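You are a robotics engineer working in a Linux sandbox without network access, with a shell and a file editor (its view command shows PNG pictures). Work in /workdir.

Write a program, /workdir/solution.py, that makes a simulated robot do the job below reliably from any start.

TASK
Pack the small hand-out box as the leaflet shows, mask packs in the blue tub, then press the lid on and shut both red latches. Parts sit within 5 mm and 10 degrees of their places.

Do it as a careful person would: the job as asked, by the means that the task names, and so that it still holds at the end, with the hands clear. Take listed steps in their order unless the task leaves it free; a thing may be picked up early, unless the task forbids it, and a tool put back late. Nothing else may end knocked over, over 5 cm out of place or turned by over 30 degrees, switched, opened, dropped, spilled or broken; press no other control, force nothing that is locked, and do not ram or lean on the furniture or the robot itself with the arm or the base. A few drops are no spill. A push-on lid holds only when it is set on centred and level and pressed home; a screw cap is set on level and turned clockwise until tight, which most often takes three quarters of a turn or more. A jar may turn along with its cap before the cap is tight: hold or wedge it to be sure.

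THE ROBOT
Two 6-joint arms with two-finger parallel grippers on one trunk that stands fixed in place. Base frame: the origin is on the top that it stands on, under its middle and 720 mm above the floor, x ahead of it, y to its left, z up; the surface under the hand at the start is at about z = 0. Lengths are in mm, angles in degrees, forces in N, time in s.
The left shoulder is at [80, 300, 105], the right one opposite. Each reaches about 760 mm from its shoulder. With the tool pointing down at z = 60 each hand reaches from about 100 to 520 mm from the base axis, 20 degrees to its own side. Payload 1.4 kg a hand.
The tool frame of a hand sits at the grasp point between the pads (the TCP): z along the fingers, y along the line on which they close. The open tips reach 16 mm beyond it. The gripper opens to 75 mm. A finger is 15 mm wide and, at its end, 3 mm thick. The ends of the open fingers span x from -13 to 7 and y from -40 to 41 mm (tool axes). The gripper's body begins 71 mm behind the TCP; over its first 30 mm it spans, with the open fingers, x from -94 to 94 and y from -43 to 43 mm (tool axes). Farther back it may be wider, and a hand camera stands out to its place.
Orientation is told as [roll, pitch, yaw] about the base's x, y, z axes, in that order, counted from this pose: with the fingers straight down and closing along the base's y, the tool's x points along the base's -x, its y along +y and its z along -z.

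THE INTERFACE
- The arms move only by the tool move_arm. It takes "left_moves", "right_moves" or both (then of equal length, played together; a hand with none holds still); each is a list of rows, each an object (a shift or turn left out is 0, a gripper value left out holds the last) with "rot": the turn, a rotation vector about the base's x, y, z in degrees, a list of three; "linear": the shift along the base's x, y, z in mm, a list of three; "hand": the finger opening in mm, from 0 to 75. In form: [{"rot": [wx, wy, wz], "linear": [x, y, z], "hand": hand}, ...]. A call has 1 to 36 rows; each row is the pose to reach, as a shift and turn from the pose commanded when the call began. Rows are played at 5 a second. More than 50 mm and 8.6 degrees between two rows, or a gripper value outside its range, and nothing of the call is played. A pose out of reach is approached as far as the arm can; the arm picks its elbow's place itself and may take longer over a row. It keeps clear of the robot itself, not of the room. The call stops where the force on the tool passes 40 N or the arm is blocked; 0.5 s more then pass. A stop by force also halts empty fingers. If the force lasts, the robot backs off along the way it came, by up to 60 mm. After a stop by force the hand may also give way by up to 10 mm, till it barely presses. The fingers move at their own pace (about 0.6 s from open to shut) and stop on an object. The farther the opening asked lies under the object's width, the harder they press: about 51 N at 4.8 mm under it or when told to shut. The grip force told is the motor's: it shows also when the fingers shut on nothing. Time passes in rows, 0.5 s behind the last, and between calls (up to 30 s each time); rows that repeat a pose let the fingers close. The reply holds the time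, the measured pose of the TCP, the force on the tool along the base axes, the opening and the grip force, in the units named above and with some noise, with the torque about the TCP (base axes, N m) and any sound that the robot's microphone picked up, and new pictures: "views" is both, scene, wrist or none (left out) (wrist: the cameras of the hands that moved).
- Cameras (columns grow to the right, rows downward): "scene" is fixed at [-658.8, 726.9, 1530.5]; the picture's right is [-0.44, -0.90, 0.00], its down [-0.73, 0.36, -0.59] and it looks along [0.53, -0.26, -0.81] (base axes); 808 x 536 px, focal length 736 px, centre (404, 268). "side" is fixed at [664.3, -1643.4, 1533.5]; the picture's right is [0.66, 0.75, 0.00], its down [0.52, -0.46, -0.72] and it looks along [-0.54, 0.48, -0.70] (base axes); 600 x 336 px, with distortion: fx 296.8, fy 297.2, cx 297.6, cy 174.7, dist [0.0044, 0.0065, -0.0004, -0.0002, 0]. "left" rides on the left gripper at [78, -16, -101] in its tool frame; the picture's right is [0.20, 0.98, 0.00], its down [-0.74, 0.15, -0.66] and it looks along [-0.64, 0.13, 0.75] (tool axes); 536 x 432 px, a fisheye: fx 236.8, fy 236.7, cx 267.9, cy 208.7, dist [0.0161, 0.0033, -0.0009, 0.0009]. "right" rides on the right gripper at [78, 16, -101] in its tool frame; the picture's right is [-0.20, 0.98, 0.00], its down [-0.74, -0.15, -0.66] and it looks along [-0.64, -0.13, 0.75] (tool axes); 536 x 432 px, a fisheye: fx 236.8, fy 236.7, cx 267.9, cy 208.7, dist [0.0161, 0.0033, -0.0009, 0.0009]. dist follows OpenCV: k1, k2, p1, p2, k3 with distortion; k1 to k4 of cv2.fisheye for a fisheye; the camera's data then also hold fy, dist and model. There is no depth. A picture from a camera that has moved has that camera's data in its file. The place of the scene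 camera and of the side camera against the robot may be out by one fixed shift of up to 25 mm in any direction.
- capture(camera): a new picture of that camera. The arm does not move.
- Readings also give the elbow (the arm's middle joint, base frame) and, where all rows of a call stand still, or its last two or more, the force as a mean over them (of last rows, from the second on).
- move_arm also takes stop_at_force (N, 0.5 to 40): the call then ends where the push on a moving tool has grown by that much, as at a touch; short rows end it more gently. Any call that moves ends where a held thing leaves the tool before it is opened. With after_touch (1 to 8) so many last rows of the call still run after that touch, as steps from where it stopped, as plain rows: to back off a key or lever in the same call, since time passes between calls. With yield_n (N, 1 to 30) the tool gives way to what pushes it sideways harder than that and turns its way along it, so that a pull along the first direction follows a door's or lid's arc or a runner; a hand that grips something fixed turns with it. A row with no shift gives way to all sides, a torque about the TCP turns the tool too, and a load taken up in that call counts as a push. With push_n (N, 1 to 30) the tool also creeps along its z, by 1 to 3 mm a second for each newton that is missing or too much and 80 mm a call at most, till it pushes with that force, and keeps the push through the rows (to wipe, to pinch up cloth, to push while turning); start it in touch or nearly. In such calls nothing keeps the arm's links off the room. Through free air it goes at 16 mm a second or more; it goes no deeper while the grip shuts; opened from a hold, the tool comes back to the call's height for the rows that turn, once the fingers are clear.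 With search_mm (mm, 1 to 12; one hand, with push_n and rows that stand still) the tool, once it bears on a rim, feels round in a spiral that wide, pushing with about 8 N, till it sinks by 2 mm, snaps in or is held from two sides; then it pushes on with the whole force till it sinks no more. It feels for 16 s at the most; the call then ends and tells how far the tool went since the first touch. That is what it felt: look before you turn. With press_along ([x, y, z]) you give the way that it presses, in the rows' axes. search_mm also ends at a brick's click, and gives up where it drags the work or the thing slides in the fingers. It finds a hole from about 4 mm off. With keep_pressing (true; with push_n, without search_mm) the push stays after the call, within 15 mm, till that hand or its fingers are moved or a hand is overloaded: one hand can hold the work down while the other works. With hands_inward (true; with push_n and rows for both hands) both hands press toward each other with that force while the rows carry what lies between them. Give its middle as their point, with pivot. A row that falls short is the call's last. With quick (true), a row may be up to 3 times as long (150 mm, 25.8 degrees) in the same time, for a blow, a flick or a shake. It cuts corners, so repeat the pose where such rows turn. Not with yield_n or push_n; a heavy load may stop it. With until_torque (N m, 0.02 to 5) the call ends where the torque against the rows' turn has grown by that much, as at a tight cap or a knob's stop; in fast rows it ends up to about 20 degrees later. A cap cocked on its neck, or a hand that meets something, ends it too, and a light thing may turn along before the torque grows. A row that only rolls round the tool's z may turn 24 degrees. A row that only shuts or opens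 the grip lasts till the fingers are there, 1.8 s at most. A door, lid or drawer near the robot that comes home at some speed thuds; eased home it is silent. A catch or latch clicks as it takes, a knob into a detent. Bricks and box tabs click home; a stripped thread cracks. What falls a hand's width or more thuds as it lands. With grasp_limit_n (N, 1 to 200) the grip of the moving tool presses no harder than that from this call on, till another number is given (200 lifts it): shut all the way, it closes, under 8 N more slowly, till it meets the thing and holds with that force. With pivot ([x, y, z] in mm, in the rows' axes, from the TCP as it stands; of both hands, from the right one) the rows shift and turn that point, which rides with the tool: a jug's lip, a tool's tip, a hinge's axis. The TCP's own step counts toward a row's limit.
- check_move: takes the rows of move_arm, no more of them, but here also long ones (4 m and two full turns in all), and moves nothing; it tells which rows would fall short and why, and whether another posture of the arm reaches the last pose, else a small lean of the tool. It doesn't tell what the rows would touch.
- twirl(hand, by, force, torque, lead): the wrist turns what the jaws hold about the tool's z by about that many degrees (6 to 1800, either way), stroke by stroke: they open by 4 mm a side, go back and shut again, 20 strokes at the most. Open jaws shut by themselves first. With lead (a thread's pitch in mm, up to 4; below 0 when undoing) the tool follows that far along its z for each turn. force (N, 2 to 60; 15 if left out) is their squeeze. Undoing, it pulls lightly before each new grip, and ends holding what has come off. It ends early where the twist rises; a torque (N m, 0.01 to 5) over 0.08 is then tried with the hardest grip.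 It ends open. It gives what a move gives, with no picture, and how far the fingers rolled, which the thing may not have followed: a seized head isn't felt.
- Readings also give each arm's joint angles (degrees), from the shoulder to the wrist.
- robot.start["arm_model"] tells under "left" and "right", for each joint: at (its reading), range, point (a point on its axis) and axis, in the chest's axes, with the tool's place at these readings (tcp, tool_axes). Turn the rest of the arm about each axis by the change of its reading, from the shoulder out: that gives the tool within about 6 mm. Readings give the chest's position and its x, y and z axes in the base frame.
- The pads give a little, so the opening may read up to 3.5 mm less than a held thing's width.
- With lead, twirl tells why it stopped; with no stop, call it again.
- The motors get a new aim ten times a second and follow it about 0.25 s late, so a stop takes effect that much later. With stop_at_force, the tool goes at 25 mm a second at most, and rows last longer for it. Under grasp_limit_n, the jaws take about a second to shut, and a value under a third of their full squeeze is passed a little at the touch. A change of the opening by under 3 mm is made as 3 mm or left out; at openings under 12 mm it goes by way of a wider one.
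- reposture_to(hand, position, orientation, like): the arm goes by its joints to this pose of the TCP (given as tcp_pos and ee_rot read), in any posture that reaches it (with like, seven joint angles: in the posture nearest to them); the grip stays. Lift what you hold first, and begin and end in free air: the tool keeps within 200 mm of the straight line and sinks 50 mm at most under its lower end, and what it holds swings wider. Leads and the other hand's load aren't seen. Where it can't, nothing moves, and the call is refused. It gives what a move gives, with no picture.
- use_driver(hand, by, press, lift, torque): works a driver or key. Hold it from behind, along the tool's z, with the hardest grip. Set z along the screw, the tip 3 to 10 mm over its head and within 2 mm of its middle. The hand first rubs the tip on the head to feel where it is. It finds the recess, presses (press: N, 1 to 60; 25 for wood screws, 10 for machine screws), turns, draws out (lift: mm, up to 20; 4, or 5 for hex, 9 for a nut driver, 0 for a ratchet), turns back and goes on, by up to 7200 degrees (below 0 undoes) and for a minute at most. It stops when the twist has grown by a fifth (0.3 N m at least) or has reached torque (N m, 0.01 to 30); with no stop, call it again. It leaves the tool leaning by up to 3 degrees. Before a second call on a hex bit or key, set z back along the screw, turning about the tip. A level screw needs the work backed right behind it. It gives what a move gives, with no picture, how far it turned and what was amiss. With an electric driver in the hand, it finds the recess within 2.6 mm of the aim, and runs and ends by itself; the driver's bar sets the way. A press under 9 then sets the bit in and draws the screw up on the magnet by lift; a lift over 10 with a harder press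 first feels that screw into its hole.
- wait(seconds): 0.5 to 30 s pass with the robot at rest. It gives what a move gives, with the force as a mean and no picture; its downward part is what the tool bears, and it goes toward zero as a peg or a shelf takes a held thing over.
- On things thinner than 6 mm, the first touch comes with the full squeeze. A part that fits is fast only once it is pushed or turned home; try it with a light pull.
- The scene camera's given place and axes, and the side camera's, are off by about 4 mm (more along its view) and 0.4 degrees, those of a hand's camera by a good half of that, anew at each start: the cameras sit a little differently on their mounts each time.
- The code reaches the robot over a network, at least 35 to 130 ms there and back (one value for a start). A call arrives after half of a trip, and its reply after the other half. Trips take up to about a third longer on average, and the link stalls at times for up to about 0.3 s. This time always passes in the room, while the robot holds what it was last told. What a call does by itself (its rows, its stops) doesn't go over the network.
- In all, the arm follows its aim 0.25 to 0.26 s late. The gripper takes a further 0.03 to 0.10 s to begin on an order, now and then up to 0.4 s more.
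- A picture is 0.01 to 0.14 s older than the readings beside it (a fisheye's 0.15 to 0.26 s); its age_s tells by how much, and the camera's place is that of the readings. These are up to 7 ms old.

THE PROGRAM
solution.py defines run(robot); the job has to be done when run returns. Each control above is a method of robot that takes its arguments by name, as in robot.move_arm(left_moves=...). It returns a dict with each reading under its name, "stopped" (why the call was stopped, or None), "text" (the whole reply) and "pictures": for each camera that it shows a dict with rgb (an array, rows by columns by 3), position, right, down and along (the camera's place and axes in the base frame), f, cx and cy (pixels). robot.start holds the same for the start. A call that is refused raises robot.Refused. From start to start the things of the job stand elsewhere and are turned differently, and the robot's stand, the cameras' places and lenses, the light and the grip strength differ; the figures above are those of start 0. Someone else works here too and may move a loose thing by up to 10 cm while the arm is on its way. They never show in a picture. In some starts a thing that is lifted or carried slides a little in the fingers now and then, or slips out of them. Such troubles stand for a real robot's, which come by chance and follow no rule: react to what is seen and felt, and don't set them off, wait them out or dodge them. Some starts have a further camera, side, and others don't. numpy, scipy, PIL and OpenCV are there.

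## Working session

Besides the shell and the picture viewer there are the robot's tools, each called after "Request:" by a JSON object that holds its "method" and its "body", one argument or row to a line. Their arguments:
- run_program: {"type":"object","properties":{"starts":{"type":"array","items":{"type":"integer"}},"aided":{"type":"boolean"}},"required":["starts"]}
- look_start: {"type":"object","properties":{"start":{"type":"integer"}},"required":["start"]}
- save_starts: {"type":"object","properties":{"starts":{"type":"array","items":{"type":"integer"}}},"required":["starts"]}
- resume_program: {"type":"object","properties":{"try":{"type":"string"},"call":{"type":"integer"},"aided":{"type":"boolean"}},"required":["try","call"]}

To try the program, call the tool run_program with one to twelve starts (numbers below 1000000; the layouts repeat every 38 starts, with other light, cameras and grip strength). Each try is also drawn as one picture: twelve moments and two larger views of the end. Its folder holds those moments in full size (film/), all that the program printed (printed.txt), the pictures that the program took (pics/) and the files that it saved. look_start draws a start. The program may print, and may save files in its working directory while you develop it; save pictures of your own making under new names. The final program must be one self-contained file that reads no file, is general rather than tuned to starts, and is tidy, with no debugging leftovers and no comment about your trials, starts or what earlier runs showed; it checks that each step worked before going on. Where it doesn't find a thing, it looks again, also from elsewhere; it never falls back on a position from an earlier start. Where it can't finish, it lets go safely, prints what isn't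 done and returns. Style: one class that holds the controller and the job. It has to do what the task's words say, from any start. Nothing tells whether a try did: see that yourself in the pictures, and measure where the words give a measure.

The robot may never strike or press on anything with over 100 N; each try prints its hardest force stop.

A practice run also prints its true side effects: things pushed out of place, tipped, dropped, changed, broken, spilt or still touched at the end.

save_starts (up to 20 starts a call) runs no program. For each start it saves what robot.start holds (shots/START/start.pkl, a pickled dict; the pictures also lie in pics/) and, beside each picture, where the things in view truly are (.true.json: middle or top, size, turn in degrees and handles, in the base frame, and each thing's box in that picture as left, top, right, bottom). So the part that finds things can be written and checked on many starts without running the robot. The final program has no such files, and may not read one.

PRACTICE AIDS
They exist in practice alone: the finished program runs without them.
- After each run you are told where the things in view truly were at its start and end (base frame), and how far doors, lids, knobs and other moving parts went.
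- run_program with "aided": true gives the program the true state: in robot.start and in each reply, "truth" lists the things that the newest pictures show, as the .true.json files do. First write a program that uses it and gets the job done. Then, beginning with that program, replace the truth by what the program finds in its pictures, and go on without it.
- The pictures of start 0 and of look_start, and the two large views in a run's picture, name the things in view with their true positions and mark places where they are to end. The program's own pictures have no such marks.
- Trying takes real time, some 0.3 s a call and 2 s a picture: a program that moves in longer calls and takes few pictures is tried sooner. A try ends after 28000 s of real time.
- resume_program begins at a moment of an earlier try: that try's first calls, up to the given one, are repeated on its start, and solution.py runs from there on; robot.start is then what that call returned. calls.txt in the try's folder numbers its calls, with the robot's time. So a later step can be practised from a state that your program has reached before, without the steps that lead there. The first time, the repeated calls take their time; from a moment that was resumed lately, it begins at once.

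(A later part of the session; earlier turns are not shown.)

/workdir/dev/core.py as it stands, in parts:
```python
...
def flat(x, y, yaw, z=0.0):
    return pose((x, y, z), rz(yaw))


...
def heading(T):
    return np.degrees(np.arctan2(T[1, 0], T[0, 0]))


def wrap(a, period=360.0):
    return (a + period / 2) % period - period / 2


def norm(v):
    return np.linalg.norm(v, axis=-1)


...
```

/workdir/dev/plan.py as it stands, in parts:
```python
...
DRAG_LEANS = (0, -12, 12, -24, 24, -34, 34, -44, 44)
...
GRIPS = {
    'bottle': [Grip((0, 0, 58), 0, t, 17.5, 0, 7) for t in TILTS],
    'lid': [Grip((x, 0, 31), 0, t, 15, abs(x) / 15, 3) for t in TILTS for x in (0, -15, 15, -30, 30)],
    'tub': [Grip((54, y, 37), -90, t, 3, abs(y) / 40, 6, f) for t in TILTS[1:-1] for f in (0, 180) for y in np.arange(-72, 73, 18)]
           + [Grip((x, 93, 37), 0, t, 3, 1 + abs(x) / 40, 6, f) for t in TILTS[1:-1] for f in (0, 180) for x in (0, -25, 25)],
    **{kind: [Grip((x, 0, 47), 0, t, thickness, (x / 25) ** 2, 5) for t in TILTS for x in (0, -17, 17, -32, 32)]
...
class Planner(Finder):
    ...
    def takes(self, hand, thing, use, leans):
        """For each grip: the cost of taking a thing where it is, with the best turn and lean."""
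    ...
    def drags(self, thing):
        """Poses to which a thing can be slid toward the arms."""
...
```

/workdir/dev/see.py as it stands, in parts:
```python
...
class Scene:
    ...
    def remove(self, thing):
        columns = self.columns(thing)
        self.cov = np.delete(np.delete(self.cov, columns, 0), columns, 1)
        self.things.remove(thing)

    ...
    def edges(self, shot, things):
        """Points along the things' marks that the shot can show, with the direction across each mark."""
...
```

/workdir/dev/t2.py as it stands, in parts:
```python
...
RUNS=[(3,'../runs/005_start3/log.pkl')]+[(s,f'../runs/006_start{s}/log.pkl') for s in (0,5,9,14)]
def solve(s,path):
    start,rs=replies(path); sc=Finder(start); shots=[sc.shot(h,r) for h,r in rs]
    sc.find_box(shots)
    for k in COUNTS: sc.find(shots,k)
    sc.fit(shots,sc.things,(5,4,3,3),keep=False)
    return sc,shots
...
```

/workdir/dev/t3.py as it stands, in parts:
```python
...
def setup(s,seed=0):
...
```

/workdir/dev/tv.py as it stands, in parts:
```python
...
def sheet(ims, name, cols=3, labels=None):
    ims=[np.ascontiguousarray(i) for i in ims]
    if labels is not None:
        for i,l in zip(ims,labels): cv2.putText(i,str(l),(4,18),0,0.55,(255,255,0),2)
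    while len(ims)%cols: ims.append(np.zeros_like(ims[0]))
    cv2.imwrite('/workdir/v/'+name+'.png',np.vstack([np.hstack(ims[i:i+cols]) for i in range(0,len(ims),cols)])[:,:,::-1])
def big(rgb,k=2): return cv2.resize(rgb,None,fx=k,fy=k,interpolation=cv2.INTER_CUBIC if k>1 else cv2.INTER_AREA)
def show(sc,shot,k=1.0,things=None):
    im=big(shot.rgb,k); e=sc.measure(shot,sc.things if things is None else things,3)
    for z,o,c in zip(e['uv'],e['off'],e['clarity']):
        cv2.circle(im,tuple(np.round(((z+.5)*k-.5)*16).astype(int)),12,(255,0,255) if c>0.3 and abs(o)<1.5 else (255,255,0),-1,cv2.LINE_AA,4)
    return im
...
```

```bash
cd /workdir/dev; cat plan.py
```

```text
from find import *

# ---------------------------------------------------------------- planning

# How far each kind goes straight down into its place.
ENTRY = {'tub': 50.0, 'mask': 46.0, 'wipes': 30.0, 'bottle': 30.0, 'lid': 14.0}
# The gap at each pad on the way to a thing and after letting it go.
OPEN = {'tub': 9.0, 'mask': 7.0, 'wipes': 7.0, 'bottle': 7.0, 'lid': 9.0}
RELEASE = 3.0
# How far the hand may lean across its closing line when it takes a thing; the thing then tips to meet the pads.
LEANS = {'tub': (0, 12, 22, 32, 42), 'mask': (0, -12, 12, -22, 22, -32, 32), 'bottle': (0,), 'lid': (0, -10, 10)}
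LEANS['wipes'] = LEANS['mask']
DRAG_LEANS = (0, -12, 12, -24, 24, -34, 34, -44, 44)
# The camera mast and the arms' feet.
FIXTURES = [slab(-50, 50, -50, 50, 0, 95), slab(-90, 20, -22, 22, 0, 700)] + [
    b + (60, y, 0) for y in (-300, 300) for b in (slab(-40, 40, -105, 105, 0, 22), slab(-55, 55, -55, 55, 0, 140))]


class Grip:
    """A way to take a thing: the tool's pose G in the thing's frame, and the thickness between the pads."""

    def __init__(self, at, yaw, tilt, thickness, cost, reach, flip=0):
        self.at, self.across = np.array(at, float), rz(yaw)[:, 1]
        self.G = pose(at, rz(yaw + flip) @ ry(tilt) @ DOWN) @ pose((0, 0, -reach))
        self.thickness, self.cost = thickness, cost + (tilt / 30) ** 2

    def leaned(self, lean):
        return pose(self.at, rotv(lean * np.cross(UP, self.across))) @ pose(-self.at) @ self.G

    def opening(self, kind, lean):
        return self.thickness + 2 * OPEN[kind] + 14 * abs(np.sin(np.radians(lean)))


TILTS = np.arange(-42, 43, 7)
GRIPS = {
    'bottle': [Grip((0, 0, 58), 0, t, 17.5, 0, 7) for t in TILTS],
    'lid': [Grip((x, 0, 31), 0, t, 15, abs(x) / 15, 3) for t in TILTS for x in (0, -15, 15, -30, 30)],
    'tub': [Grip((54, y, 37), -90, t, 3, abs(y) / 40, 6, f) for t in TILTS[1:-1] for f in (0, 180) for y in np.arange(-72, 73, 18)]
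           + [Grip((x, 93, 37), 0, t, 3, 1 + abs(x) / 40, 6, f) for t in TILTS[1:-1] for f in (0, 180) for x in (0, -25, 25)],
    **{kind: [Grip((x, 0, 47), 0, t, thickness, (x / 25) ** 2, 5) for t in TILTS for x in (0, -17, 17, -32, 32)]
       for kind, thickness in (('mask', 18), ('wipes', 21))},
}


def turns(kind):
    """The turns that leave a thing looking the same."""
    return np.array([flat(0, 0, a) for a in range(0, 360, 15 if kind == 'bottle' else 180)])


def hand_points(width):
    """Points on the hand, each with the room that it wants."""
    along, back, thick = np.array(FINGER).T
    points = []
    for z in (16.5, 10, 4, -2, -9, -16, -23, -30, -38, -46, -54, -70):
        b, t = np.interp(-z, -along, back), np.interp(-z, -along, thick)
        points += [(x, s * (width / 2 + y), z, max(0, -z / 14 - 1)) for x in np.linspace(7, b, 2 + int((7 - b) / 14))
                   for s in (1, -1) for y in ((0, t) if x in (7, b) else (t,))]
    points += [(x, y, -78, 8) for x in (-90, -65, -40, -15, 5) for y in (-40, 0, 40)]
    points += [(80, y, -103, 22) for y in (-14, 14)] + [(35, 0, -108, 20)] + [(-44, 0, z, 48) for z in (-120, -165)]
    return np.array(points, float)


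def thing_points(thing, T):
    """Points round the bottom and the top of a thing at T."""
    low, high = thing.bounds
    V = corners(np.array([low, high if thing.kind != 'lid' else high * (1, 1, 0.3)]))
    parts = [spread(V, np.array([0, 2, 6, 4, 0]) + k, 14.0) for k in (0, 1)]
    P = np.vstack([V] + [V[a] + (V[b] - V[a]) * f for a, b, f in parts])
    return np.c_[apply(T, P), np.zeros(len(P))]


def carried(Ts, points):
    return np.swapaxes(Ts[:, :3, :3] @ points[:, :3].T, 1, 2) + Ts[:, None, :3, 3]


class Room:
    """Solids on the table as upright prisms. One that is as long as it is wide counts as round."""

    def __init__(self, placed):
        self.prisms = []
        for solids, T in [(FIXTURES, np.eye(4))] + placed:
            axis = T[:3, np.argmin(np.abs(T[2, :2]) + (0, 0.2))]
            R = rz(np.degrees(np.arctan2(axis[1], axis[0])))
            for solid in solids:
                P = apply(T, corners(solid)) @ R
                half = np.ptp(P, axis=0)[:2] / 2
                radius = half.min() if np.ptp(half) < 1 else 0
                self.prisms.append((R[:2, :2], (P.max(0) + P.min(0))[:2] / 2, half - radius, radius, P[:, 2].max()))

    def clearance(self, Ts, points, enough=12.0):
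        """For each pose, the least room that the points riding on it have."""
        P = carried(Ts, points)
        low = P[..., 2] - points[:, 3]
        lowest, span = low.min(1), (norm(points[:, :3]) + points[:, 3]).max() + enough
        out = np.minimum(lowest + 1, enough)
        for R, middle, half, radius, top in self.prisms:
            near = np.flatnonzero((lowest < top + enough) & (np.max(np.abs(Ts[:, :2, 3] @ R - middle) - half, 1) < span + radius))
            i, j = np.nonzero(low[near] < top + enough)
            if len(i):
                x, y = (np.abs(P[near[i], j, :2] @ R - middle) - half).T
                aside = np.where((x > 0) & (y > 0), np.hypot(x, y), np.maximum(x, y)) - radius - points[j, 3]
                np.minimum.at(out, near[i], np.maximum(aside, low[near[i], j] - top))
        return out


def leaflet_depth(Ts, points):
    """How deep the points come into the region where the leaflet stands."""
    P = carried(Ts, points)
    return np.max(np.minimum(P[..., 0] + points[:, 3] - 550 - 0.4 * P[..., 2], 200 - P[..., 1]), 1).clip(0)


class Carry:
    """One trip of a thing: who takes it and how, and where it goes. Both turns are of its like turns."""

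    def __init__(self, cost=np.inf, hand=None, thing=None, grip=None, lean=0, turn=None, place=None, end_turn=None, drag=False):
        self.cost, self.hand, self.thing, self.grip, self.lean = cost, hand, thing, grip, lean
        self.turn, self.place, self.end_turn, self.drag = turn, place, end_turn, drag


def cheapest(carries):
    return min(carries, key=lambda carry: carry.cost, default=Carry())


class Planner(Finder):
    """A scene that can also work out how to carry its things."""

    def standing(self, *without):
        return [(t.solids + t.clear_solids, t.T) for t in self.things if not t.holder and t not in without]

    def readings(self, hand, Ts):
        return ik(hand, inv(self.foot(hand)) @ Ts) - self.errors[hand][:6]

    def eased(self, hand, T):
        """T, with the tool pitched outward as far as the wrist needs it."""
        axis = unit(np.cross(T[:3, 3] - shoulder(hand), UP))
        tries = np.array([nudge(T, np.r_[0, 0, 0, a * axis]) for a in range(0, 44, 2)])
        return tries[np.argmax(np.minimum(margin(self.readings(hand, tries)), 4))]

    def visit_costs(self, hand, Ts, room, width, straight):
        """What it costs to come down to each of the tool poses; infinite where the arm can't."""
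        shape, Ts = Ts.shape[:-2], Ts.reshape(-1, 4, 4)
        q = self.readings(hand, Ts)
        slack = np.minimum(margin(q), margin(self.readings(hand, raised(Ts, straight))))
        cost, points = np.full(len(Ts), np.inf), hand_points(width)
        possible = np.flatnonzero((slack > 2) & (np.abs(q[:, 0]) < 112))
        for k in np.array_split(possible, 1 + len(possible) // 1000) if len(possible) else []:
            clear = room.clearance(Ts[k], points)
            cost[k] = np.where(clear > 1.2, 6 / clear.clip(1) + 4 / slack[k] + (np.maximum(55 - q[k, 2], 0) / 20) ** 2
                               + (q[k, 5] / 130) ** 4 + leaflet_depth(Ts[k], points) / 15, np.inf)
        return cost.reshape(shape)

    def options(self, hand, kind, places, room, use, width, straight, lean=0):
        """For each place and grip: the cost of the best of the like turns, and that turn."""
        S = turns(kind)
        cost = np.full((len(places), len(GRIPS[kind]), len(S)), np.inf)
        if len(use):
            Ts = np.array(places)[:, None, None] @ S[None, None] @ np.array([GRIPS[kind][g].leaned(lean) for g in use])[None, :, None]
            cost[:, use] = self.visit_costs(hand, Ts, room, width, straight)
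        return cost.min(2), S[cost.argmin(2)]

    def takes(self, hand, thing, use, leans):
        """For each grip: the cost of taking a thing where it is, with the best turn and lean."""
        kind = thing.kind
        room = Room(self.standing() if kind in ('tub', 'lid') else self.standing(thing))
        found = [self.options(hand, kind, [thing.T], room, use, GRIPS[kind][0].opening(kind, lean), 25, lean) for lean in leans]
        cost = np.array([c[0] + (lean / 14) ** 2 for (c, _), lean in zip(found, leans)])
        best = cost.argmin(0)
        return cost.min(0) + [g.cost for g in GRIPS[kind]], [found[i][1][0, g] for g, i in enumerate(best)], np.array(leans)[best]

    def puts(self, hand, thing, places, use=None, straight=None, lean=0):
        use = range(len(GRIPS[thing.kind])) if use is None else use
        return self.options(hand, thing.kind, places, Room(self.standing(thing)), use, GRIPS[thing.kind][0].thickness + 2 * RELEASE,
                            ENTRY[thing.kind] if straight is None else straight, lean)

    def direct(self, things, places):
        """The cheapest way to carry one of the things to one of the places."""
        kind, found = things[0].kind, []
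        for hand in SIDE:
            put, ends = self.puts(hand, things[0], places)
            for thing in things:
                take, starts, leans = self.takes(hand, thing, np.flatnonzero(np.isfinite(put).any(0)), LEANS[kind])
                p, g = np.unravel_index(np.argmin(put + take), put.shape)
                found.append(Carry(put[p, g] + take[g], hand, thing, GRIPS[kind][g], leans[g], starts[g], places[p], ends[p, g]))
        return cheapest(found)

    def free(self, thing, Ts):
        """Which of the poses leave room on the table all round a thing."""
        points = thing_points(thing, np.eye(4))
        points = np.vstack([points, points * (0.5, 0.5, 1, 1)]) * (1, 1, 0, 0) + (0, 0, 20, 0)
        others = [t for t in self.things if not t.holder and t is not thing]
        room = Room([([b * (1, 1, 9) for b in t.solids + [t.bounds]], t.T) for t in others if t.T[2, 2] > 0.9]
                    + [([t.bounds], raised(t.T, 50)) for t in others if t.T[2, 2] <= 0.9])
        return room.clearance(Ts, points, 20) > 14

    def spots(self, thing):
        """Poses where a thing can be stood for a new grip: on the table and, for the tub, on the empty rack."""
        yaws = {'bottle': [0], 'tub': range(0, 180, 20), 'lid': range(0, 180, 20)}.get(thing.kind, range(0, 180, 30))
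        spots = np.array([flat(x, y, a) for x in range(130, 540, 40) for y in range(-400, 600, 40) for a in yaws])
        spots = spots[leaflet_depth(spots, thing_points(thing, np.eye(4))) == 0]
        spots = spots[self.free(thing, spots)]
        box = next(t for t in self.things if t.kind == 'box')
        spots = spots[np.argsort(norm(spots[:, :2, 3] - box.T[:2, 3]) + 0.3 * norm(spots[:, :2, 3] - thing.T[:2, 3]))][:600]
        spots = list(spots[np.random.default_rng(0).permutation(len(spots))[:150]])
        if thing.kind == 'tub' and not any(t.packed for t in self.things):
            spots += [box.T @ flat(14, 0, a, 28.2) for a in (70, 80, 90, 100, 110)]
        return spots

    def drags(self, thing):
        """Poses to which a thing can be slid toward the arms."""
        ends = []
        for d in [(x, y, 0, 0, 0, a) for x in range(-280, -20, 50) for y in range(-150, 151, 50) for a in range(-60, 61, 20)]:
            way = np.array([nudge(thing.T, np.multiply(d, f)) for f in (0.3, 0.65, 1)])
            ends.append(way)
        ends = np.array(ends)
        return list(ends[self.free(thing, ends.reshape(-1, 4, 4)).reshape(-1, 3).all(1), 2])

    def onward(self, thing, spots, places):
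        """What it would cost to carry a thing on from each of the spots."""
        kind, cost = thing.kind, 25 + norm(np.array(spots)[:, :2, 3] - places[0][:2, 3]) / 30
        for hand in SIDE:
            put = self.puts(hand, thing, places)[0].min(0) + [g.cost for g in GRIPS[kind]]
            use = [g for g in np.argsort(put)[:14] if put[g] < np.inf]
            take = self.options(hand, kind, spots, Room(self.standing(thing)), use, GRIPS[kind][0].opening(kind, 0), 25)[0]
            cost = np.minimum(cost, (take + put).min(1))
        return cost

    def relay(self, thing, places):
        """The cheapest first trip of a way over a free spot."""
        kind, spots, found = thing.kind, self.spots(thing), []
        onward = self.onward(thing, spots, places) if spots else None
        for hand in SIDE if spots else []:
            take, starts, leans = self.takes(hand, thing, range(len(GRIPS[kind])), LEANS[kind])
            put, ends = self.puts(hand, thing, spots, [g for g in np.argsort(take)[:24] if take[g] < np.inf], 15)
            total = put + take + onward[:, None]
            p, g = np.unravel_index(np.argmin(total), total.shape)
            found.append(Carry(total[p, g], hand, thing, GRIPS[kind][g], leans[g], starts[g], spots[p], ends[p, g]))
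        return cheapest(found)

    def slide(self, thing, places):
        """The cheapest way to draw a thing nearer over the table."""
        kind, ends, found = thing.kind, np.array(self.drags(thing)), []
        if not len(ends):
            return Carry()
        onward = self.onward(thing, ends, places) + np.array([norm(gap(T, thing.T)) for T in ends]) / 100
        for hand in SIDE:
            take, starts, leans = self.takes(hand, thing, range(len(GRIPS[kind])), DRAG_LEANS)
            for g in [g for g in np.argsort(take)[:6] if take[g] < np.inf]:
                tools = ends @ starts[g] @ GRIPS[kind][g].leaned(leans[g])
                total = self.visit_costs(hand, tools, Room(self.standing(thing)), 35, 20) + onward + take[g] / 2
                p = np.argmin(total)
                found.append(Carry(total[p], hand, thing, GRIPS[kind][g], leans[g], starts[g], ends[p], starts[g], drag=True))
        return cheapest(found)

    def choose(self, things, places):
        """The next trip that brings one of the things to one of the places, or nearer to it."""
        best = self.direct(things, places)
        if best.cost < 11:
            return best
        things = sorted(things, key=lambda t: norm(t.T[:2, 3] - places[0][:2, 3]))
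        other = Carry()
        for thing in things:
            if other.cost > 20:
                other = cheapest([other, self.relay(thing, places)] + [self.slide(thing, places) for _ in range(thing.kind == 'lid')])
        return other if other.cost + 3 < best.cost else best
```

```bash
cd /workdir; cd dev; cat build.py tv.py t2.py t3.py all3.sh run3.py gfit.py; ls ../runs ../runs/007_start3
```

```text
import re, sys, os
seen = set()
def load(name):
    if name in seen: return ''
    seen.add(name)
    out = []
    for line in open(f'/workdir/dev/{name}.py'):
        m = re.match(r'from (\w+) import \*', line)
        out.append(load(m.group(1)) if m and os.path.exists(f'/workdir/dev/{m.group(1)}.py') else line)
    return ''.join(out)
open('/workdir/solution.py', 'w').write(load(sys.argv[1]))
from see import *
import pickle, json, glob, time, sys
np.set_printoptions(precision=2,suppress=True,linewidth=200)
KIND={'hand-out box':'box','mask tub':'tub','face mask pack':'mask','pocket wipes pack':'wipes','pocket gel bottle':'bottle'}
def truth_of(s):
    seen={}
    for f in glob.glob(f'/workdir/shots/{s%38}/pics/*.true.json'):
        for t in json.load(open(f))['things']: seen[(t['name'],tuple(t['centre']))]=t
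    return [(KIND[t['name']],flat(*t['centre'][:2],t['yaw'])) for t in seen.values()]
def sheet(ims, name, cols=3, labels=None):
    ims=[np.ascontiguousarray(i) for i in ims]
    if labels is not None:
        for i,l in zip(ims,labels): cv2.putText(i,str(l),(4,18),0,0.55,(255,255,0),2)
    while len(ims)%cols: ims.append(np.zeros_like(ims[0]))
    cv2.imwrite('/workdir/v/'+name+'.png',np.vstack([np.hstack(ims[i:i+cols]) for i in range(0,len(ims),cols)])[:,:,::-1])
def big(rgb,k=2): return cv2.resize(rgb,None,fx=k,fy=k,interpolation=cv2.INTER_CUBIC if k>1 else cv2.INTER_AREA)
def show(sc,shot,k=1.0,things=None):
    im=big(shot.rgb,k); e=sc.measure(shot,sc.things if things is None else things,3)
    for z,o,c in zip(e['uv'],e['off'],e['clarity']):
        cv2.circle(im,tuple(np.round(((z+.5)*k-.5)*16).astype(int)),12,(255,0,255) if c>0.3 and abs(o)<1.5 else (255,255,0),-1,cv2.LINE_AA,4)
    return im
def replies(path):
    log=pickle.load(open(path,'rb'))
    return log[0]['r'],[(e['hand'],e['r']) for e in log[1:] if e['hand'] in e['r']['pictures']]
def ortho(shot,F,u,v,o,ur,vr,k=3,grid=20,g=1.0,src=None):
    U,V=np.meshgrid(np.arange(ur[0],ur[1],1/k),np.arange(vr[1],vr[0],-1/k))
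    P=np.array(o)+U[...,None]*np.array(u)+V[...,None]*np.array(v)
    uv=shot.project(apply(F,P)).astype(np.float32); im=cv2.remap(shot.rgb if src is None else src,uv[...,0],uv[...,1],cv2.INTER_CUBIC)
    im=(255*(im/255.)**g).astype(np.uint8)
    for a in np.arange(np.ceil(ur[0]/grid)*grid,ur[1],grid):
        cv2.putText(im,str(int(a)),(int((a-ur[0])*k)-10,12),0,0.35,(255,255,0),1)
        for b in np.arange(np.ceil(vr[0]/grid)*grid,vr[1],grid):
            cv2.circle(im,(int((a-ur[0])*k),int((vr[1]-b)*k)),1,(0,255,255),-1); cv2.putText(im,str(int(b)),(0,int((vr[1]-b)*k)+4),0,0.35,(255,255,0),1)
    return im
COL={'box':(120,120,120),'tub':(20,60,110),'mask':(40,170,80),'wipes':(60,150,230),'bottle':(240,130,30),'lid':(200,30,30)}
def topview(things,k=0.42,pts=None,label=''):
    im=np.full((int(860*k),int(1560*k),3),245,np.uint8); f=lambda P:np.round(np.c_[830-P[:,1],790-P[:,0]]*k*16).astype(np.int32)
    for kind,T in things:
        for b in SOLIDS[kind]+CLEAR_SOLIDS.get(kind,[]): cv2.polylines(im,[cv2.convexHull(f(apply(T,corners(b))))],True,COL[kind],1,cv2.LINE_AA,4)
    for y in (-300,0,300): cv2.circle(im,tuple(f(np.array([[60*(y!=0),y]]))[0]),int(50*k*16),(0,0,0),1,cv2.LINE_AA,4)
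    for y in (-300,300):
        for r in (450,550): cv2.circle(im,tuple(f(np.array([[60,y]]))[0]),int(r*k*16),(210,210,210),1,cv2.LINE_AA,4)
    if pts is not None:
        for p in f(pts): cv2.circle(im,tuple(p),12,(255,0,255),-1,cv2.LINE_AA,4)
    cv2.putText(im,str(label),(4,18),0,0.6,(0,0,0),2)
    return im
from tv import *
from find import *
RUNS=[(3,'../runs/005_start3/log.pkl')]+[(s,f'../runs/006_start{s}/log.pkl') for s in (0,5,9,14)]
def solve(s,path):
    start,rs=replies(path); sc=Finder(start); shots=[sc.shot(h,r) for h,r in rs]
    sc.find_box(shots)
    for k in COUNTS: sc.find(shots,k)
    sc.fit(shots,sc.things,(5,4,3,3),keep=False)
    return sc,shots
def compare(sc,s):
    tr=truth_of(s); A=[];B=[]
    for k,T in tr:
        c=[t for t in sc.things if t.kind==k]
        t=min(c,key=lambda t:norm(t.T[:3,3]-T[:3,3])) if c else None
        if t is None or norm(t.T[:3,3]-T[:3,3])>45: print('  MISSED',k,T[:2,3]); continue
        A.append(t.T[:2,3]);B.append(T[:2,3])
    A,B=np.array(A),np.array(B); a,b=A-A.mean(0),B-B.mean(0); ang=np.degrees(np.arctan2(np.sum(a[:,0]*b[:,1]-a[:,1]*b[:,0]),np.sum(a*b)))
    print('  shift',A.mean(0)-B.mean(0),'turn %.2f'%ang,'res',norm(a@rz(ang)[:2,:2].T-b).round(1))
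if __name__=='__main__':
  for s,path in RUNS:
    t0=time.time(); sc,shots=solve(s,path); print(s,round(time.time()-t0,1)); compare(sc,s)
from tv import *
from plan import *
start=pickle.load(open('../shots/0/start.pkl','rb')); LIDS=pickle.load(open('lids.pkl','rb'))
def setup(s,seed=0):
    rng=np.random.default_rng(s+100*seed); sc=Planner(start)
    for h in SIDE: sc.errors[h][3]=rng.normal()*2.5
    for k,T in truth_of(s): sc.add(k,T)
    for i in range(400):
        lid=sc.add('lid',flat(*LIDS[s]) if s in LIDS and i==0 else flat(rng.uniform(570,650),rng.uniform(350,620),rng.uniform(0,180)))
        if sc.free(lid,lid.T[None])[0] or s in LIDS or i==399: break
        sc.remove(lid)
    return sc
def sim(s,seed=0,kinds=('tub','mask','wipes','bottle','lid')):
    sc=setup(s,seed); box=[t for t in sc.things if t.kind=='box'][0]; out=[]
    for kind in ('tub','mask','wipes','bottle','lid'):
        places={'tub':[flat(-79,0,0,4)],'mask':[flat(-79,y,0,7) for y in SLOTS],'wipes':[flat(33.3,y,0,4) for y in SLOTS],'bottle':[flat(103.2,y,0,4) for y in SLOTS],'lid':[flat(0,0,0,70)]}[kind]
        places=[box.T@p for p in places]; todo=[t for t in sc.things if t.kind==kind]; o=kind[0]+':'; n=0
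        while todo and n<len(todo)+8 and kind in kinds:
            n+=1; c=sc.choose(todo,places)
            if c.cost==np.inf: o+=' FAIL%s'%[t.T[:2,3].round().tolist() for t in todo]; break
            c.thing.T=c.place; final=[i for i,p in enumerate(places) if p is c.place]
            o+=' %s%s%.0f%s'%('' if final else '>' if c.drag else '^' if c.place[2,3]>9 else '~',c.hand[0].upper(),c.cost,'/%d'%abs(c.lean) if c.lean else '')
            if final: places.pop(final[0]); todo.remove(c.thing); c.thing.packed=True
        for t in todo: t.T=places.pop()
        out.append(o)
    return out
if __name__=='__main__':
    for s in eval(sys.argv[1]):
        t0=time.time(); o=sim(s,*eval(sys.argv[2]) if len(sys.argv)>2 else ()); print(s,'%.0fs'%(time.time()-t0),' | '.join(o),flush=True)
export OMP_NUM_THREADS=1; python3 t3.py 'range(0,38,2)' $1 > o1.txt &  python3 t3.py 'range(1,38,2)' $1 > o2.txt; wait; cat o1.txt o2.txt | sort -n
from core import *
import pickle
class X:
    def __init__(s, robot):
        s.robot = robot; s.r = robot.start
        s.cmd = {h: read_pose(s.r, h) for h in SIDE}
        s.log = [dict(r=s.r, cmd=dict(s.cmd), tag='start')]
    def rows(s, h, Ts, views='none', width=None, tag='', **kw):
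        while Ts:
            part, Ts = Ts[:36], Ts[36:]
            c = s.cmd[h]
            rows = [dict(linear=gap(t,c)[:3].tolist(), rot=gap(t,c)[3:].tolist()) for t in part]
            if width is not None:
                for row in rows: row['hand'] = width
            s.r = s.robot.move_arm(**{h + '_moves': rows}, views='none' if Ts else views, **kw)
            s.cmd[h] = part[-1]
            s.log.append(dict(r=s.r, cmd=dict(s.cmd), tag=tag, hand=h))
            if s.r['stopped'] or 'reach' in s.r['text']: print(tag, s.r['stopped'], '|', [l for l in s.r['text'].split('\n') if not l.startswith(('left','right','chest','head'))])
    def go(s, h, T, views='none', hold=2, **kw):
        q0, q1 = ik(h, s.cmd[h]), ik(h, T)
        for n in range(1, 60):
            Ts = [fk(h, q0 + (q1 - q0) * k / n) for k in range(n + 1)]
            if all(norm(gap(a,b)[:3]) < 45 and norm(gap(a,b)[3:]) < 8 for a, b in zip(Ts, Ts[1:])): break
        s.rows(h, Ts[1:] + [T] * hold, views, **kw)
    def step(s,h,d,n=1,hold=0,**kw):
        c=s.cmd[h]; d=np.r_[d,0,0,0]
        s.rows(h,[nudge(c,d*k/n) for k in range(1,n+1)]+[nudge(c,d)]*hold,**kw)
def run(robot):
    x = X(robot)
    x.go('right', polar('right',-35,230,170,0,0),width=30)
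    x.go('left', polar('left',-45,300,300,-40,0),width=0)
    x.go('left', polar('left',-62,300,270,-78,0),'wrist',width=0,tag='p0')
    for t in (-100,-45,45,100):
        x.go('right', polar('right',-35,230,170,0,t),width=30)
        x.step('left',(0,0,0),views='wrist',tag='p')
    x.go('left', polar('left',-20,300,300,-40,0),width=0)
    h='left'
    for P in (polar(h,-35,330,150,-5,20),polar(h,-20,480,150,-25,-50)):
        x.go(h,P,tag='arrive',hold=0)
        x.step(h,(0,0,0),tag='hold');x.step(h,(0,0,0),tag='hold')
        for d in [(1,0,0)]*4+[(-1,0,0)]*5+[(0,1,0)]*4+[(0,-1,0)]*5+[(0,0,-1)]*4+[(0,0,1)]*5: x.step(h,d,tag='small')
        for n in (1,3,8):
            x.step(h,(0,0,-30),n,tag='down%d'%n); x.step(h,(0,0,0),tag='hold'); x.step(h,(0,0,30),n,tag='up%d'%n); x.step(h,(0,0,0),tag='hold')
    x.go(h,polar(h,60,220,150,0,0),tag='arrive'); x.go(h,polar(h,60,220,40,0,0),tag='arrive')
    for F in (5,12):
        x.step(h,(0,0,-50),10,tag='touch%d'%F,stop_at_force=F)
        x.step(h,(0,0,0),tag='hold'); x.step(h,(0,0,0),tag='hold'); x.step(h,(0,0,20),2,tag='up'); x.step(h,(0,0,0),tag='hold')
        x.cmd[h]=read_pose(x.r,h)
    for i in range(16): x.step(h,(0,0,-2.5),tag='press')
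    x.step(h,(0,0,100),4,tag='up')
    pickle.dump(x.log, open('log.pkl', 'wb'))
from t2 import *
import shapes
def pinned(s,path):
    sc,shots=solve(s,path)
    for k,T in truth_of(s):
        c=[t for t in sc.things if t.kind==k]
        t=min(c,key=lambda t:norm(t.T[:3,3]-T[:3,3])) if c else None
        if t is None or norm(t.T[:3,3]-T[:3,3])>45: continue
        t.goal=T
    pins=[t for t in sc.things if hasattr(t,'goal')]
    A=np.array([t.T[:2,3] for t in pins]);B=np.array([t.goal[:2,3] for t in pins])
    d=np.r_[B.mean(0)-A.mean(0),0]
    for h in SIDE: sc.errors[h][6:9]+=d
    for t in sc.things: t.T=nudge(t.T,np.r_[d,0,0,0])
    for t in pins: t.T=t.goal; sc.doubt(t,[.35,.35,.05,.05,.05,.35],True)
    for h in SIDE:
        f=sc.add('fingers',np.eye(4),[.01]*6); f.holder=h
    return sc,shots
def vis(sc,sh): return [t for t in sc.things if t.kind!='fingers' or sh.width<1]
def gstep(data,G,names,sig):
    M0=marks(G); D={}
    for n in names:
        G2=dict(G); G2[n]+=0.1; M1=marks(G2)
        D[n]={k:[(b[2]-a[2])*10 for a,b in zip(M0[k],M1[k])] for k in M0}
    m=len(names); HH=np.diag(np.array(sig,float)**-2); gg=np.zeros(m)
    for sc,shots in data:
        for t in sc.things: t.marks=M0[t.kind]
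        use=[sh for sh in shots if sh.width<1] or shots
        th=vis(sc,use[0])
        sc.fit(use,th,(4,3),keep=False)
        n=len(sc.cov); N=n+6*len(use); H=np.zeros((N+m,N+m)); H[:n,:n]=np.linalg.inv(sc.cov); H[n:N,n:N]=np.diag(np.tile(SLACK,len(use))**-2); g=np.zeros(N+m)
        for i,sh in enumerate(use):
            e=sc.measure(sh,th,4); J=sc.jacobian(sh,e); JG=np.zeros((len(J),m))
            for o in np.unique(e['owner']):
                t=sc.things[o]; R=sc.place(t,sh)[:3,:3]
                for mk in np.unique(e['mark'][e['owner']==o]):
                    k=np.flatnonzero((e['owner']==o)&(e['mark']==mk)); a,b,f=e['abf'][k].T; a=a.astype(int);b=b.astype(int)
                    for j,nm in enumerate(names):
                        dV=D[nm][t.kind][mk]
                        if np.any(dV): JG[k,j]=np.sum(((dV[a]*(1-f[:,None])+dV[b]*f[:,None])@R.T)*e['across'][k],1)*e['scale'][k]
            J=np.hstack([J,JG]); w=e['clarity']/(1+(e['off']/1.8)**2)**2/1.3**2; k=np.r_[:n,n+6*i+np.arange(6),N+np.arange(m)]
            H[np.ix_(k,k)]+=J.T@(J*w[:,None]); g[N:]+=JG.T@(w*e['off'])
        S=H[N:,N:]-H[N:,:N]@np.linalg.solve(H[:N,:N],H[:N,N:]); HH+=0.5*S+0.5*H[N:,N:]; gg+=g[N:]
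    st=np.linalg.solve(HH,gg)
    for n,d in zip(names,st): G[n]=round(float(G[n]+d),2)
    return np.sqrt(np.diag(np.linalg.inv(HH)))
if __name__=='__main__':
    import io,contextlib
    with contextlib.redirect_stdout(io.StringIO()): data=[pinned(*r) for r in RUNS]
    for sc,shots in data:
        for sh in shots: sh.patches=None
    names='xa xb xc wz rx ry rz ribz ribz2 wl ww wr wh capr capz bh tl tw tbl tbw tz th mw ml hx hz px pz lx lz lw lw2 s1 s2 sl sh hl hw hz0 hz1 sw hi f0 f1 f2 fz'.split()
    G0=dict(G)
    for it in range(7): sd=gstep(data,G,names,[2]*len(names))
    print(', '.join(f'{n} {G0[n]}->{G[n]:.1f}' for n in names))
    for sc,shots in data:
        print({k:np.round(np.mean([sc.support(shots,t)[0] for t in sc.things if t.kind==k]),2) for k in MARKS})
        for h in SIDE: print('  ',sc.errors[h][:20],sc.errors[h][20:]*100)
    pickle.dump(G,open('G.pkl','wb'))
    sc,shots=data[0]; sheet([show(sc,shots[i],1.7,vis(sc,shots[i])) for i in (13,26,27,28)],'a',2)
../runs:
003_start3
004_start3
005_start3
006_start0
006_start14
006_start5
006_start9
007_start3

../runs/007_start3:
calls.txt
film
film.png
log.pkl
pics
printed.txt
solution.py
```

View /workdir/start0/pics/000_scene.png

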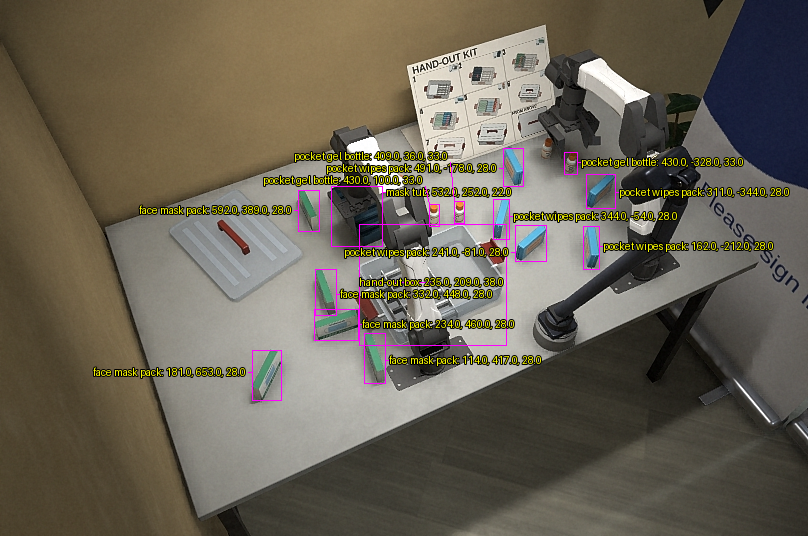

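```bash
cd /workdir/dev; ls -la ../v | head -50; export OMP_NUM_THREADS=1; time python3 t2.py 2>&1 | cut -c1-260
```

```text
total 36164
drwxr-xr-x 2 agent agent    4096 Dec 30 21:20 .
drwxr-xr-x 8 agent agent    4096 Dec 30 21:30 ..
-rw-r--r-- 1 agent agent 2167455 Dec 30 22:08 a.png
-rw-r--r-- 1 agent agent 1305521 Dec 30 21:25 b.png
-rw-r--r-- 1 agent agent 3945128 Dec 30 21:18 c.png
-rw-r--r-- 1 agent agent   14402 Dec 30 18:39 layouts.txt
-rw-r--r-- 1 agent agent 3401553 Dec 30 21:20 left.png
-rw-r--r-- 1 agent agent 3322410 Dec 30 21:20 right.png
-rw-r--r-- 1 agent agent 3729064 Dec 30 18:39 sc0.png
-rw-r--r-- 1 agent agent 3821964 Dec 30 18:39 sc12.png
-rw-r--r-- 1 agent agent 3801049 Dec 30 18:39 sc18.png
-rw-r--r-- 1 agent agent 3638456 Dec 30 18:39 sc24.png
-rw-r--r-- 1 agent agent 3828007 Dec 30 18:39 sc30.png
-rw-r--r-- 1 agent agent 4021879 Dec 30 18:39 sc6.png
box [0.43, 0.81]
tub [(0.61, 0.94), (0.4, 0.13), (0.42, 0.09), (0.27, 0.17), (0.28, 0.14)]
lid [(0.53, 0.83), (0.39, 0.68), (0.38, 0.19)]
mask [(0.83, 0.59), (0.86, 0.52), (0.75, 0.58), (0.79, 0.52), (0.81, 0.48), (0.62, 0.4), (0.6, 0.35), (0.59, 0.34), (0.59, 0.31), (0.52, 0.35), (0.5, 0.36), (0.56, 0.29), (0.5, 0.34), (0.51, 0.31), (0.47, 0.35), (0.39, 0.21), (0.33, 0.25)]
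wipes [(0.8, 0.98), (0.81, 0.91), (0.66, 0.85), (0.48, 0.87), (0.45, 0.87), (0.55, 0.42), (0.54, 0.42), (0.53, 0.42), (0.51, 0.39), (0.39, 0.39), (0.4, 0.34), (0.48, 0.22), (0.41, 0.27), (0.35, 0.32), (0.41, 0.23), (0.4, 0.18), (0.34, 0.19)]
bottle [(0.87, 0.71), (0.86, 0.69), (0.86, 0.61), (0.74, 0.6), (0.55, 0.69), (0.17, 0.15)]
3 17.6
  shift [ 6.52 -3.34] turn -0.36 res [1.2 0.7 1.3 0.6 2.1 1.7 1.4 2.2 1.7 2.4 2.  3.1 0.3 3.1 1.9 2.6]
box [0.04, 0.07, 0.94, 0.47]
tub [(0.77, 0.99), (0.47, 0.6), (0.51, 0.52), (0.25, 0.14), (0.24, 0.1)]
lid [(0.77, 0.88), (0.62, 0.72), (0.54, 0.73), (0.41, 0.53)]
mask [(0.87, 0.63), (0.92, 0.54), (0.85, 0.47), (0.57, 0.52), (0.58, 0.39), (0.61, 0.36), (0.61, 0.35), (0.59, 0.35), (0.56, 0.34), (0.53, 0.32), (0.35, 0.4), (0.4, 0.32), (0.4, 0.22), (0.31, 0.21), (0.3, 0.21), (0.3, 0.2), (0.28, 0.18)]
wipes [(0.72, 0.79), (0.74, 0.75), (0.7, 0.74), (0.71, 0.6), (0.66, 0.5), (0.54, 0.45), (0.51, 0.48), (0.51, 0.43), (0.46, 0.44), (0.51, 0.34), (0.5, 0.33), (0.49, 0.32), (0.4, 0.38), (0.47, 0.32), (0.48, 0.24), (0.31, 0.22), (0.27, 0.17)]
bottle [(0.73, 0.67), (0.75, 0.64), (0.72, 0.64), (0.61, 0.69), (0.56, 0.69), (0.19, 0.36), (0.15, 0.2)]
0 14.6
  MISSED mask [181. 653.]
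  shift [ 1.02 -2.43] turn -0.10 res [0.4 0.9 0.9 1.3 1.7 1.4 1.1 0.8 1.7 0.1 0.6 0.3 0.7 0.8 1. ]
box [0.89, 0.49]
tub [(0.7, 0.98), (0.45, 0.26), (0.44, 0.18), (0.32, 0.21), (0.3, 0.16)]
lid [(0.75, 0.73), (0.52, 0.59), (0.51, 0.55)]
mask [(0.89, 0.59), (0.9, 0.53), (0.87, 0.46), (0.82, 0.48), (0.8, 0.47), (0.55, 0.4), (0.6, 0.35), (0.62, 0.33), (0.56, 0.38), (0.57, 0.29), (0.54, 0.31), (0.54, 0.31), (0.56, 0.26), (0.52, 0.29), (0.51, 0.25), (0.33, 0.19), (0.32, 0.16)]
wipes [(0.88, 0.88), (0.88, 0.81), (0.83, 0.84), (0.6, 1.0), (0.86, 0.71), (0.63, 0.51), (0.63, 0.39), (0.56, 0.45), (0.58, 0.42), (0.58, 0.39), (0.59, 0.37), (0.55, 0.39), (0.56, 0.36), (0.58, 0.25), (0.58, 0.2), (0.46, 0.25), (0.44, 0.24)]
bottle [(0.89, 0.6), (0.78, 0.69), (0.77, 0.68), (0.71, 0.63), (0.62, 0.57)]
5 12.4
  shift [ 0.55 -0.36] turn -0.00 res [0.8 1.7 1.2 1.4 2.  0.7 0.4 1.1 0.6 2.6 2.7 0.9 1.  2.4 1.6 2. ]
box [0.53, 0.91]
tub [(0.73, 0.99), (0.46, 0.59), (0.47, 0.55), (0.24, 0.19), (0.22, 0.1)]
lid [(0.84, 0.81), (0.71, 0.82), (0.61, 0.64), (0.43, 0.68)]
mask [(0.91, 0.72), (0.79, 0.73), (0.95, 0.55), (0.92, 0.57), (0.94, 0.54), (0.6, 0.44), (0.63, 0.41), (0.63, 0.39), (0.65, 0.35), (0.57, 0.39), (0.61, 0.35), (0.61, 0.33), (0.61, 0.32), (0.6, 0.29), (0.5, 0.39), (0.35, 0.18)]
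wipes [(0.89, 0.84), (0.77, 0.95), (0.86, 0.85), (0.91, 0.71), (0.53, 0.91), (0.64, 0.58), (0.62, 0.57), (0.66, 0.44), (0.67, 0.41), (0.52, 0.48), (0.59, 0.39), (0.52, 0.43), (0.56, 0.38), (0.39, 0.32), (0.39, 0.26), (0.39, 0.19), (0.38, 0.15)]
bottle [(0.87, 0.71), (0.84, 0.66), (0.86, 0.63), (0.87, 0.58), (0.73, 0.68), (0.19, 0.62), (0.17, 0.58)]
9 15.4
  shift [ 5.73 -0.39] turn -0.25 res [0.8 0.8 2.5 0.8 0.7 0.7 2.3 0.4 1.  1.7 2.6 1.3 1.4 1.2 1.9 1.8]
box [0.53, 0.92]
tub [(0.75, 0.92), (0.43, 0.51), (0.26, 0.09), (0.26, 0.03)]
lid [(0.76, 0.88), (0.54, 0.73), (0.51, 0.69), (0.33, 0.2)]
mask [(0.88, 0.66), (0.94, 0.48), (0.55, 0.77), (0.59, 0.45), (0.6, 0.42), (0.65, 0.3), (0.39, 0.55), (0.61, 0.28), (0.35, 0.43), (0.31, 0.33), (0.29, 0.32), (0.17, 0.4), (0.34, 0.18), (0.31, 0.14), (0.16, 0.09), (0.15, 0.06)]
wipes [(0.84, 0.89), (0.9, 0.81), (0.88, 0.82), (0.83, 0.85), (0.9, 0.74), (0.62, 0.53), (0.63, 0.45), (0.64, 0.44), (0.57, 0.5), (0.61, 0.39), (0.58, 0.42), (0.59, 0.4), (0.58, 0.39), (0.56, 0.4), (0.53, 0.35), (0.35, 0.23), (0.35, 0.17)]
bottle [(0.9, 0.61), (0.85, 0.64), (0.88, 0.61), (0.83, 0.64), (0.85, 0.59)]
14 11.3
  MISSED mask [200. 795.]
  MISSED mask [145. 683.]
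  shift [0.44 2.98] turn -0.20 res [0.7 0.7 0.8 0.5 0.3 0.5 0.7 0.7 1.1 1.1 0.7 0.8 3.5 0.9]
real	1m11.798s
user	1m10.378s
sys	0m2.125s
```

```bash
cd /workdir/dev; cat > t4.py <<'E'
from t3 import *
print(LIDS)
for s in (12,23,27,32,33):
    sc=setup(s); box=[t for t in sc.things if t.kind=='box'][0]; lid=[t for t in sc.things if t.kind=='lid'][0]
    for t in list(sc.things):
        if t.kind not in('box','lid'): sc.remove(t)
    places=[box.T@flat(0,0,0,70)]
    d=lid.T[:2,3]-(60,300)
    print(s,lid.T[:2,3],'r',norm(d),'rel yaw',wrap(heading(lid.T)-np.degrees(np.arctan2(d[1],d[0])),180))
    take,starts,leans=sc.takes('left',lid,range(len(GRIPS['lid'])),DRAG_LEANS)
    print('  take',np.sort(take)[:4],leans[np.argsort(take)[:4]])
    ends=sc.drags(lid); print('  ends',len(ends))
E
python3 t4.py
```

```text
{0: (np.float64(605.3745704467354), np.float64(598.0309278350516), np.float64(15.15412153045662)), 7: (np.float64(607.0865051903114), np.float64(558.3044982698962), np.float64(89.82336916078243)), 8: (np.float64(604.8009101251422), np.float64(465.65870307167233), np.float64(87.62681532359103)), 10: (np.float64(621.766393442623), np.float64(553.4877049180328), np.float64(168.61812834725103)), 11: (np.float64(604.6857142857143), np.float64(565.4895238095238), np.float64(4.230342576067926)), 12: (np.float64(633.0241286863271), np.float64(493.0563002680965), np.float64(107.2435600651212)), 13: (np.float64(594.2664298401421), np.float64(497.4103019538188), np.float64(177.68737696346466)), 15: (np.float64(602.1871165644171), np.float64(591.4325153374233), np.float64(1.8411492857019027)), 18: (np.float64(605.431334622824), np.float64(304.8974854932302), np.float64(29.914546557118513)), 20: (np.float64(572.0696517412936), np.float64(571.3300165837479), np.float64(85.28272984114541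)), 21: (np.float64(622.8201219512196), np.float64(588.1737804878048), np.float64(59.34712958770902)), 23: (np.float64(660.1779548472775), np.float64(578.4329349269589), np.float64(94.91271890926811)), 25: (np.float64(561.942363112392), np.float64(403.3631123919308), np.float64(92.84747676968844)), 27: (np.float64(599.3817271589487), np.float64(632.8460575719649), np.float64(96.38022411193873)), 32: (np.float64(546.8474576271186), np.float64(677.1994784876141), np.float64(117.52568757170924)), 33: (np.float64(672.4580645161291), np.float64(612.1903225806452), np.float64(86.73603571385974))}
12 [633.02 493.06] r 604.6713050326845 rel yaw 88.62448749623769
  take [inf inf inf inf] [0 0 0 0]
  ends 233
23 [660.18 578.43] r 661.6180746750355 rel yaw 70.02531795361071
  take [inf inf inf inf] [0 0 0 0]
  ends 229
27 [599.38 632.85] r 633.8131788107363 rel yaw 64.70198152152705
  take [inf inf inf inf] [0 0 0 0]
  ends 222
32 [546.85 677.2 ] r 615.8732772002022 rel yaw 79.7578935190759
  take [inf inf inf inf] [0 0 0 0]
  ends 294
33 [672.46 612.19] r 687.4355812029592 rel yaw 59.726578196438055
  take [inf inf inf inf] [0 0 0 0]
  ends 246
```

```bash
cd /workdir/dev; export OMP_NUM_THREADS=2; cat > t5.py <<'E'
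from t2 import *
import io,contextlib
ims=[]
for s,path in (RUNS[0],RUNS[3]):
    with contextlib.redirect_stdout(io.StringIO()): sc,shots=solve(s,path)
    for kind in ('mask','wipes','bottle'):
        c=[]
        for t in sc.things:
            if t.kind==kind:
                for sh in shots:
                    e=sc.edges(sh,[t])
                    if len(e['uv'])>10: c.append((np.sum(e['scale']**2),t,sh,e['uv'].mean(0)))
        c.sort(key=lambda x:-x[0])
        for _,t,sh,uv in c[:6:2]:
            k=2.4; u,v=(uv*k).astype(int)
            for im in (big(sh.rgb,k),show(sc,sh,k,[t])):
                im=np.pad(im,((150,150),(150,150),(0,0))); ims.append(im[v+40:v+260,u+20:u+280])
sheet(ims,'a',6)
E
python3 t5.py
```

```text
(no output)
```

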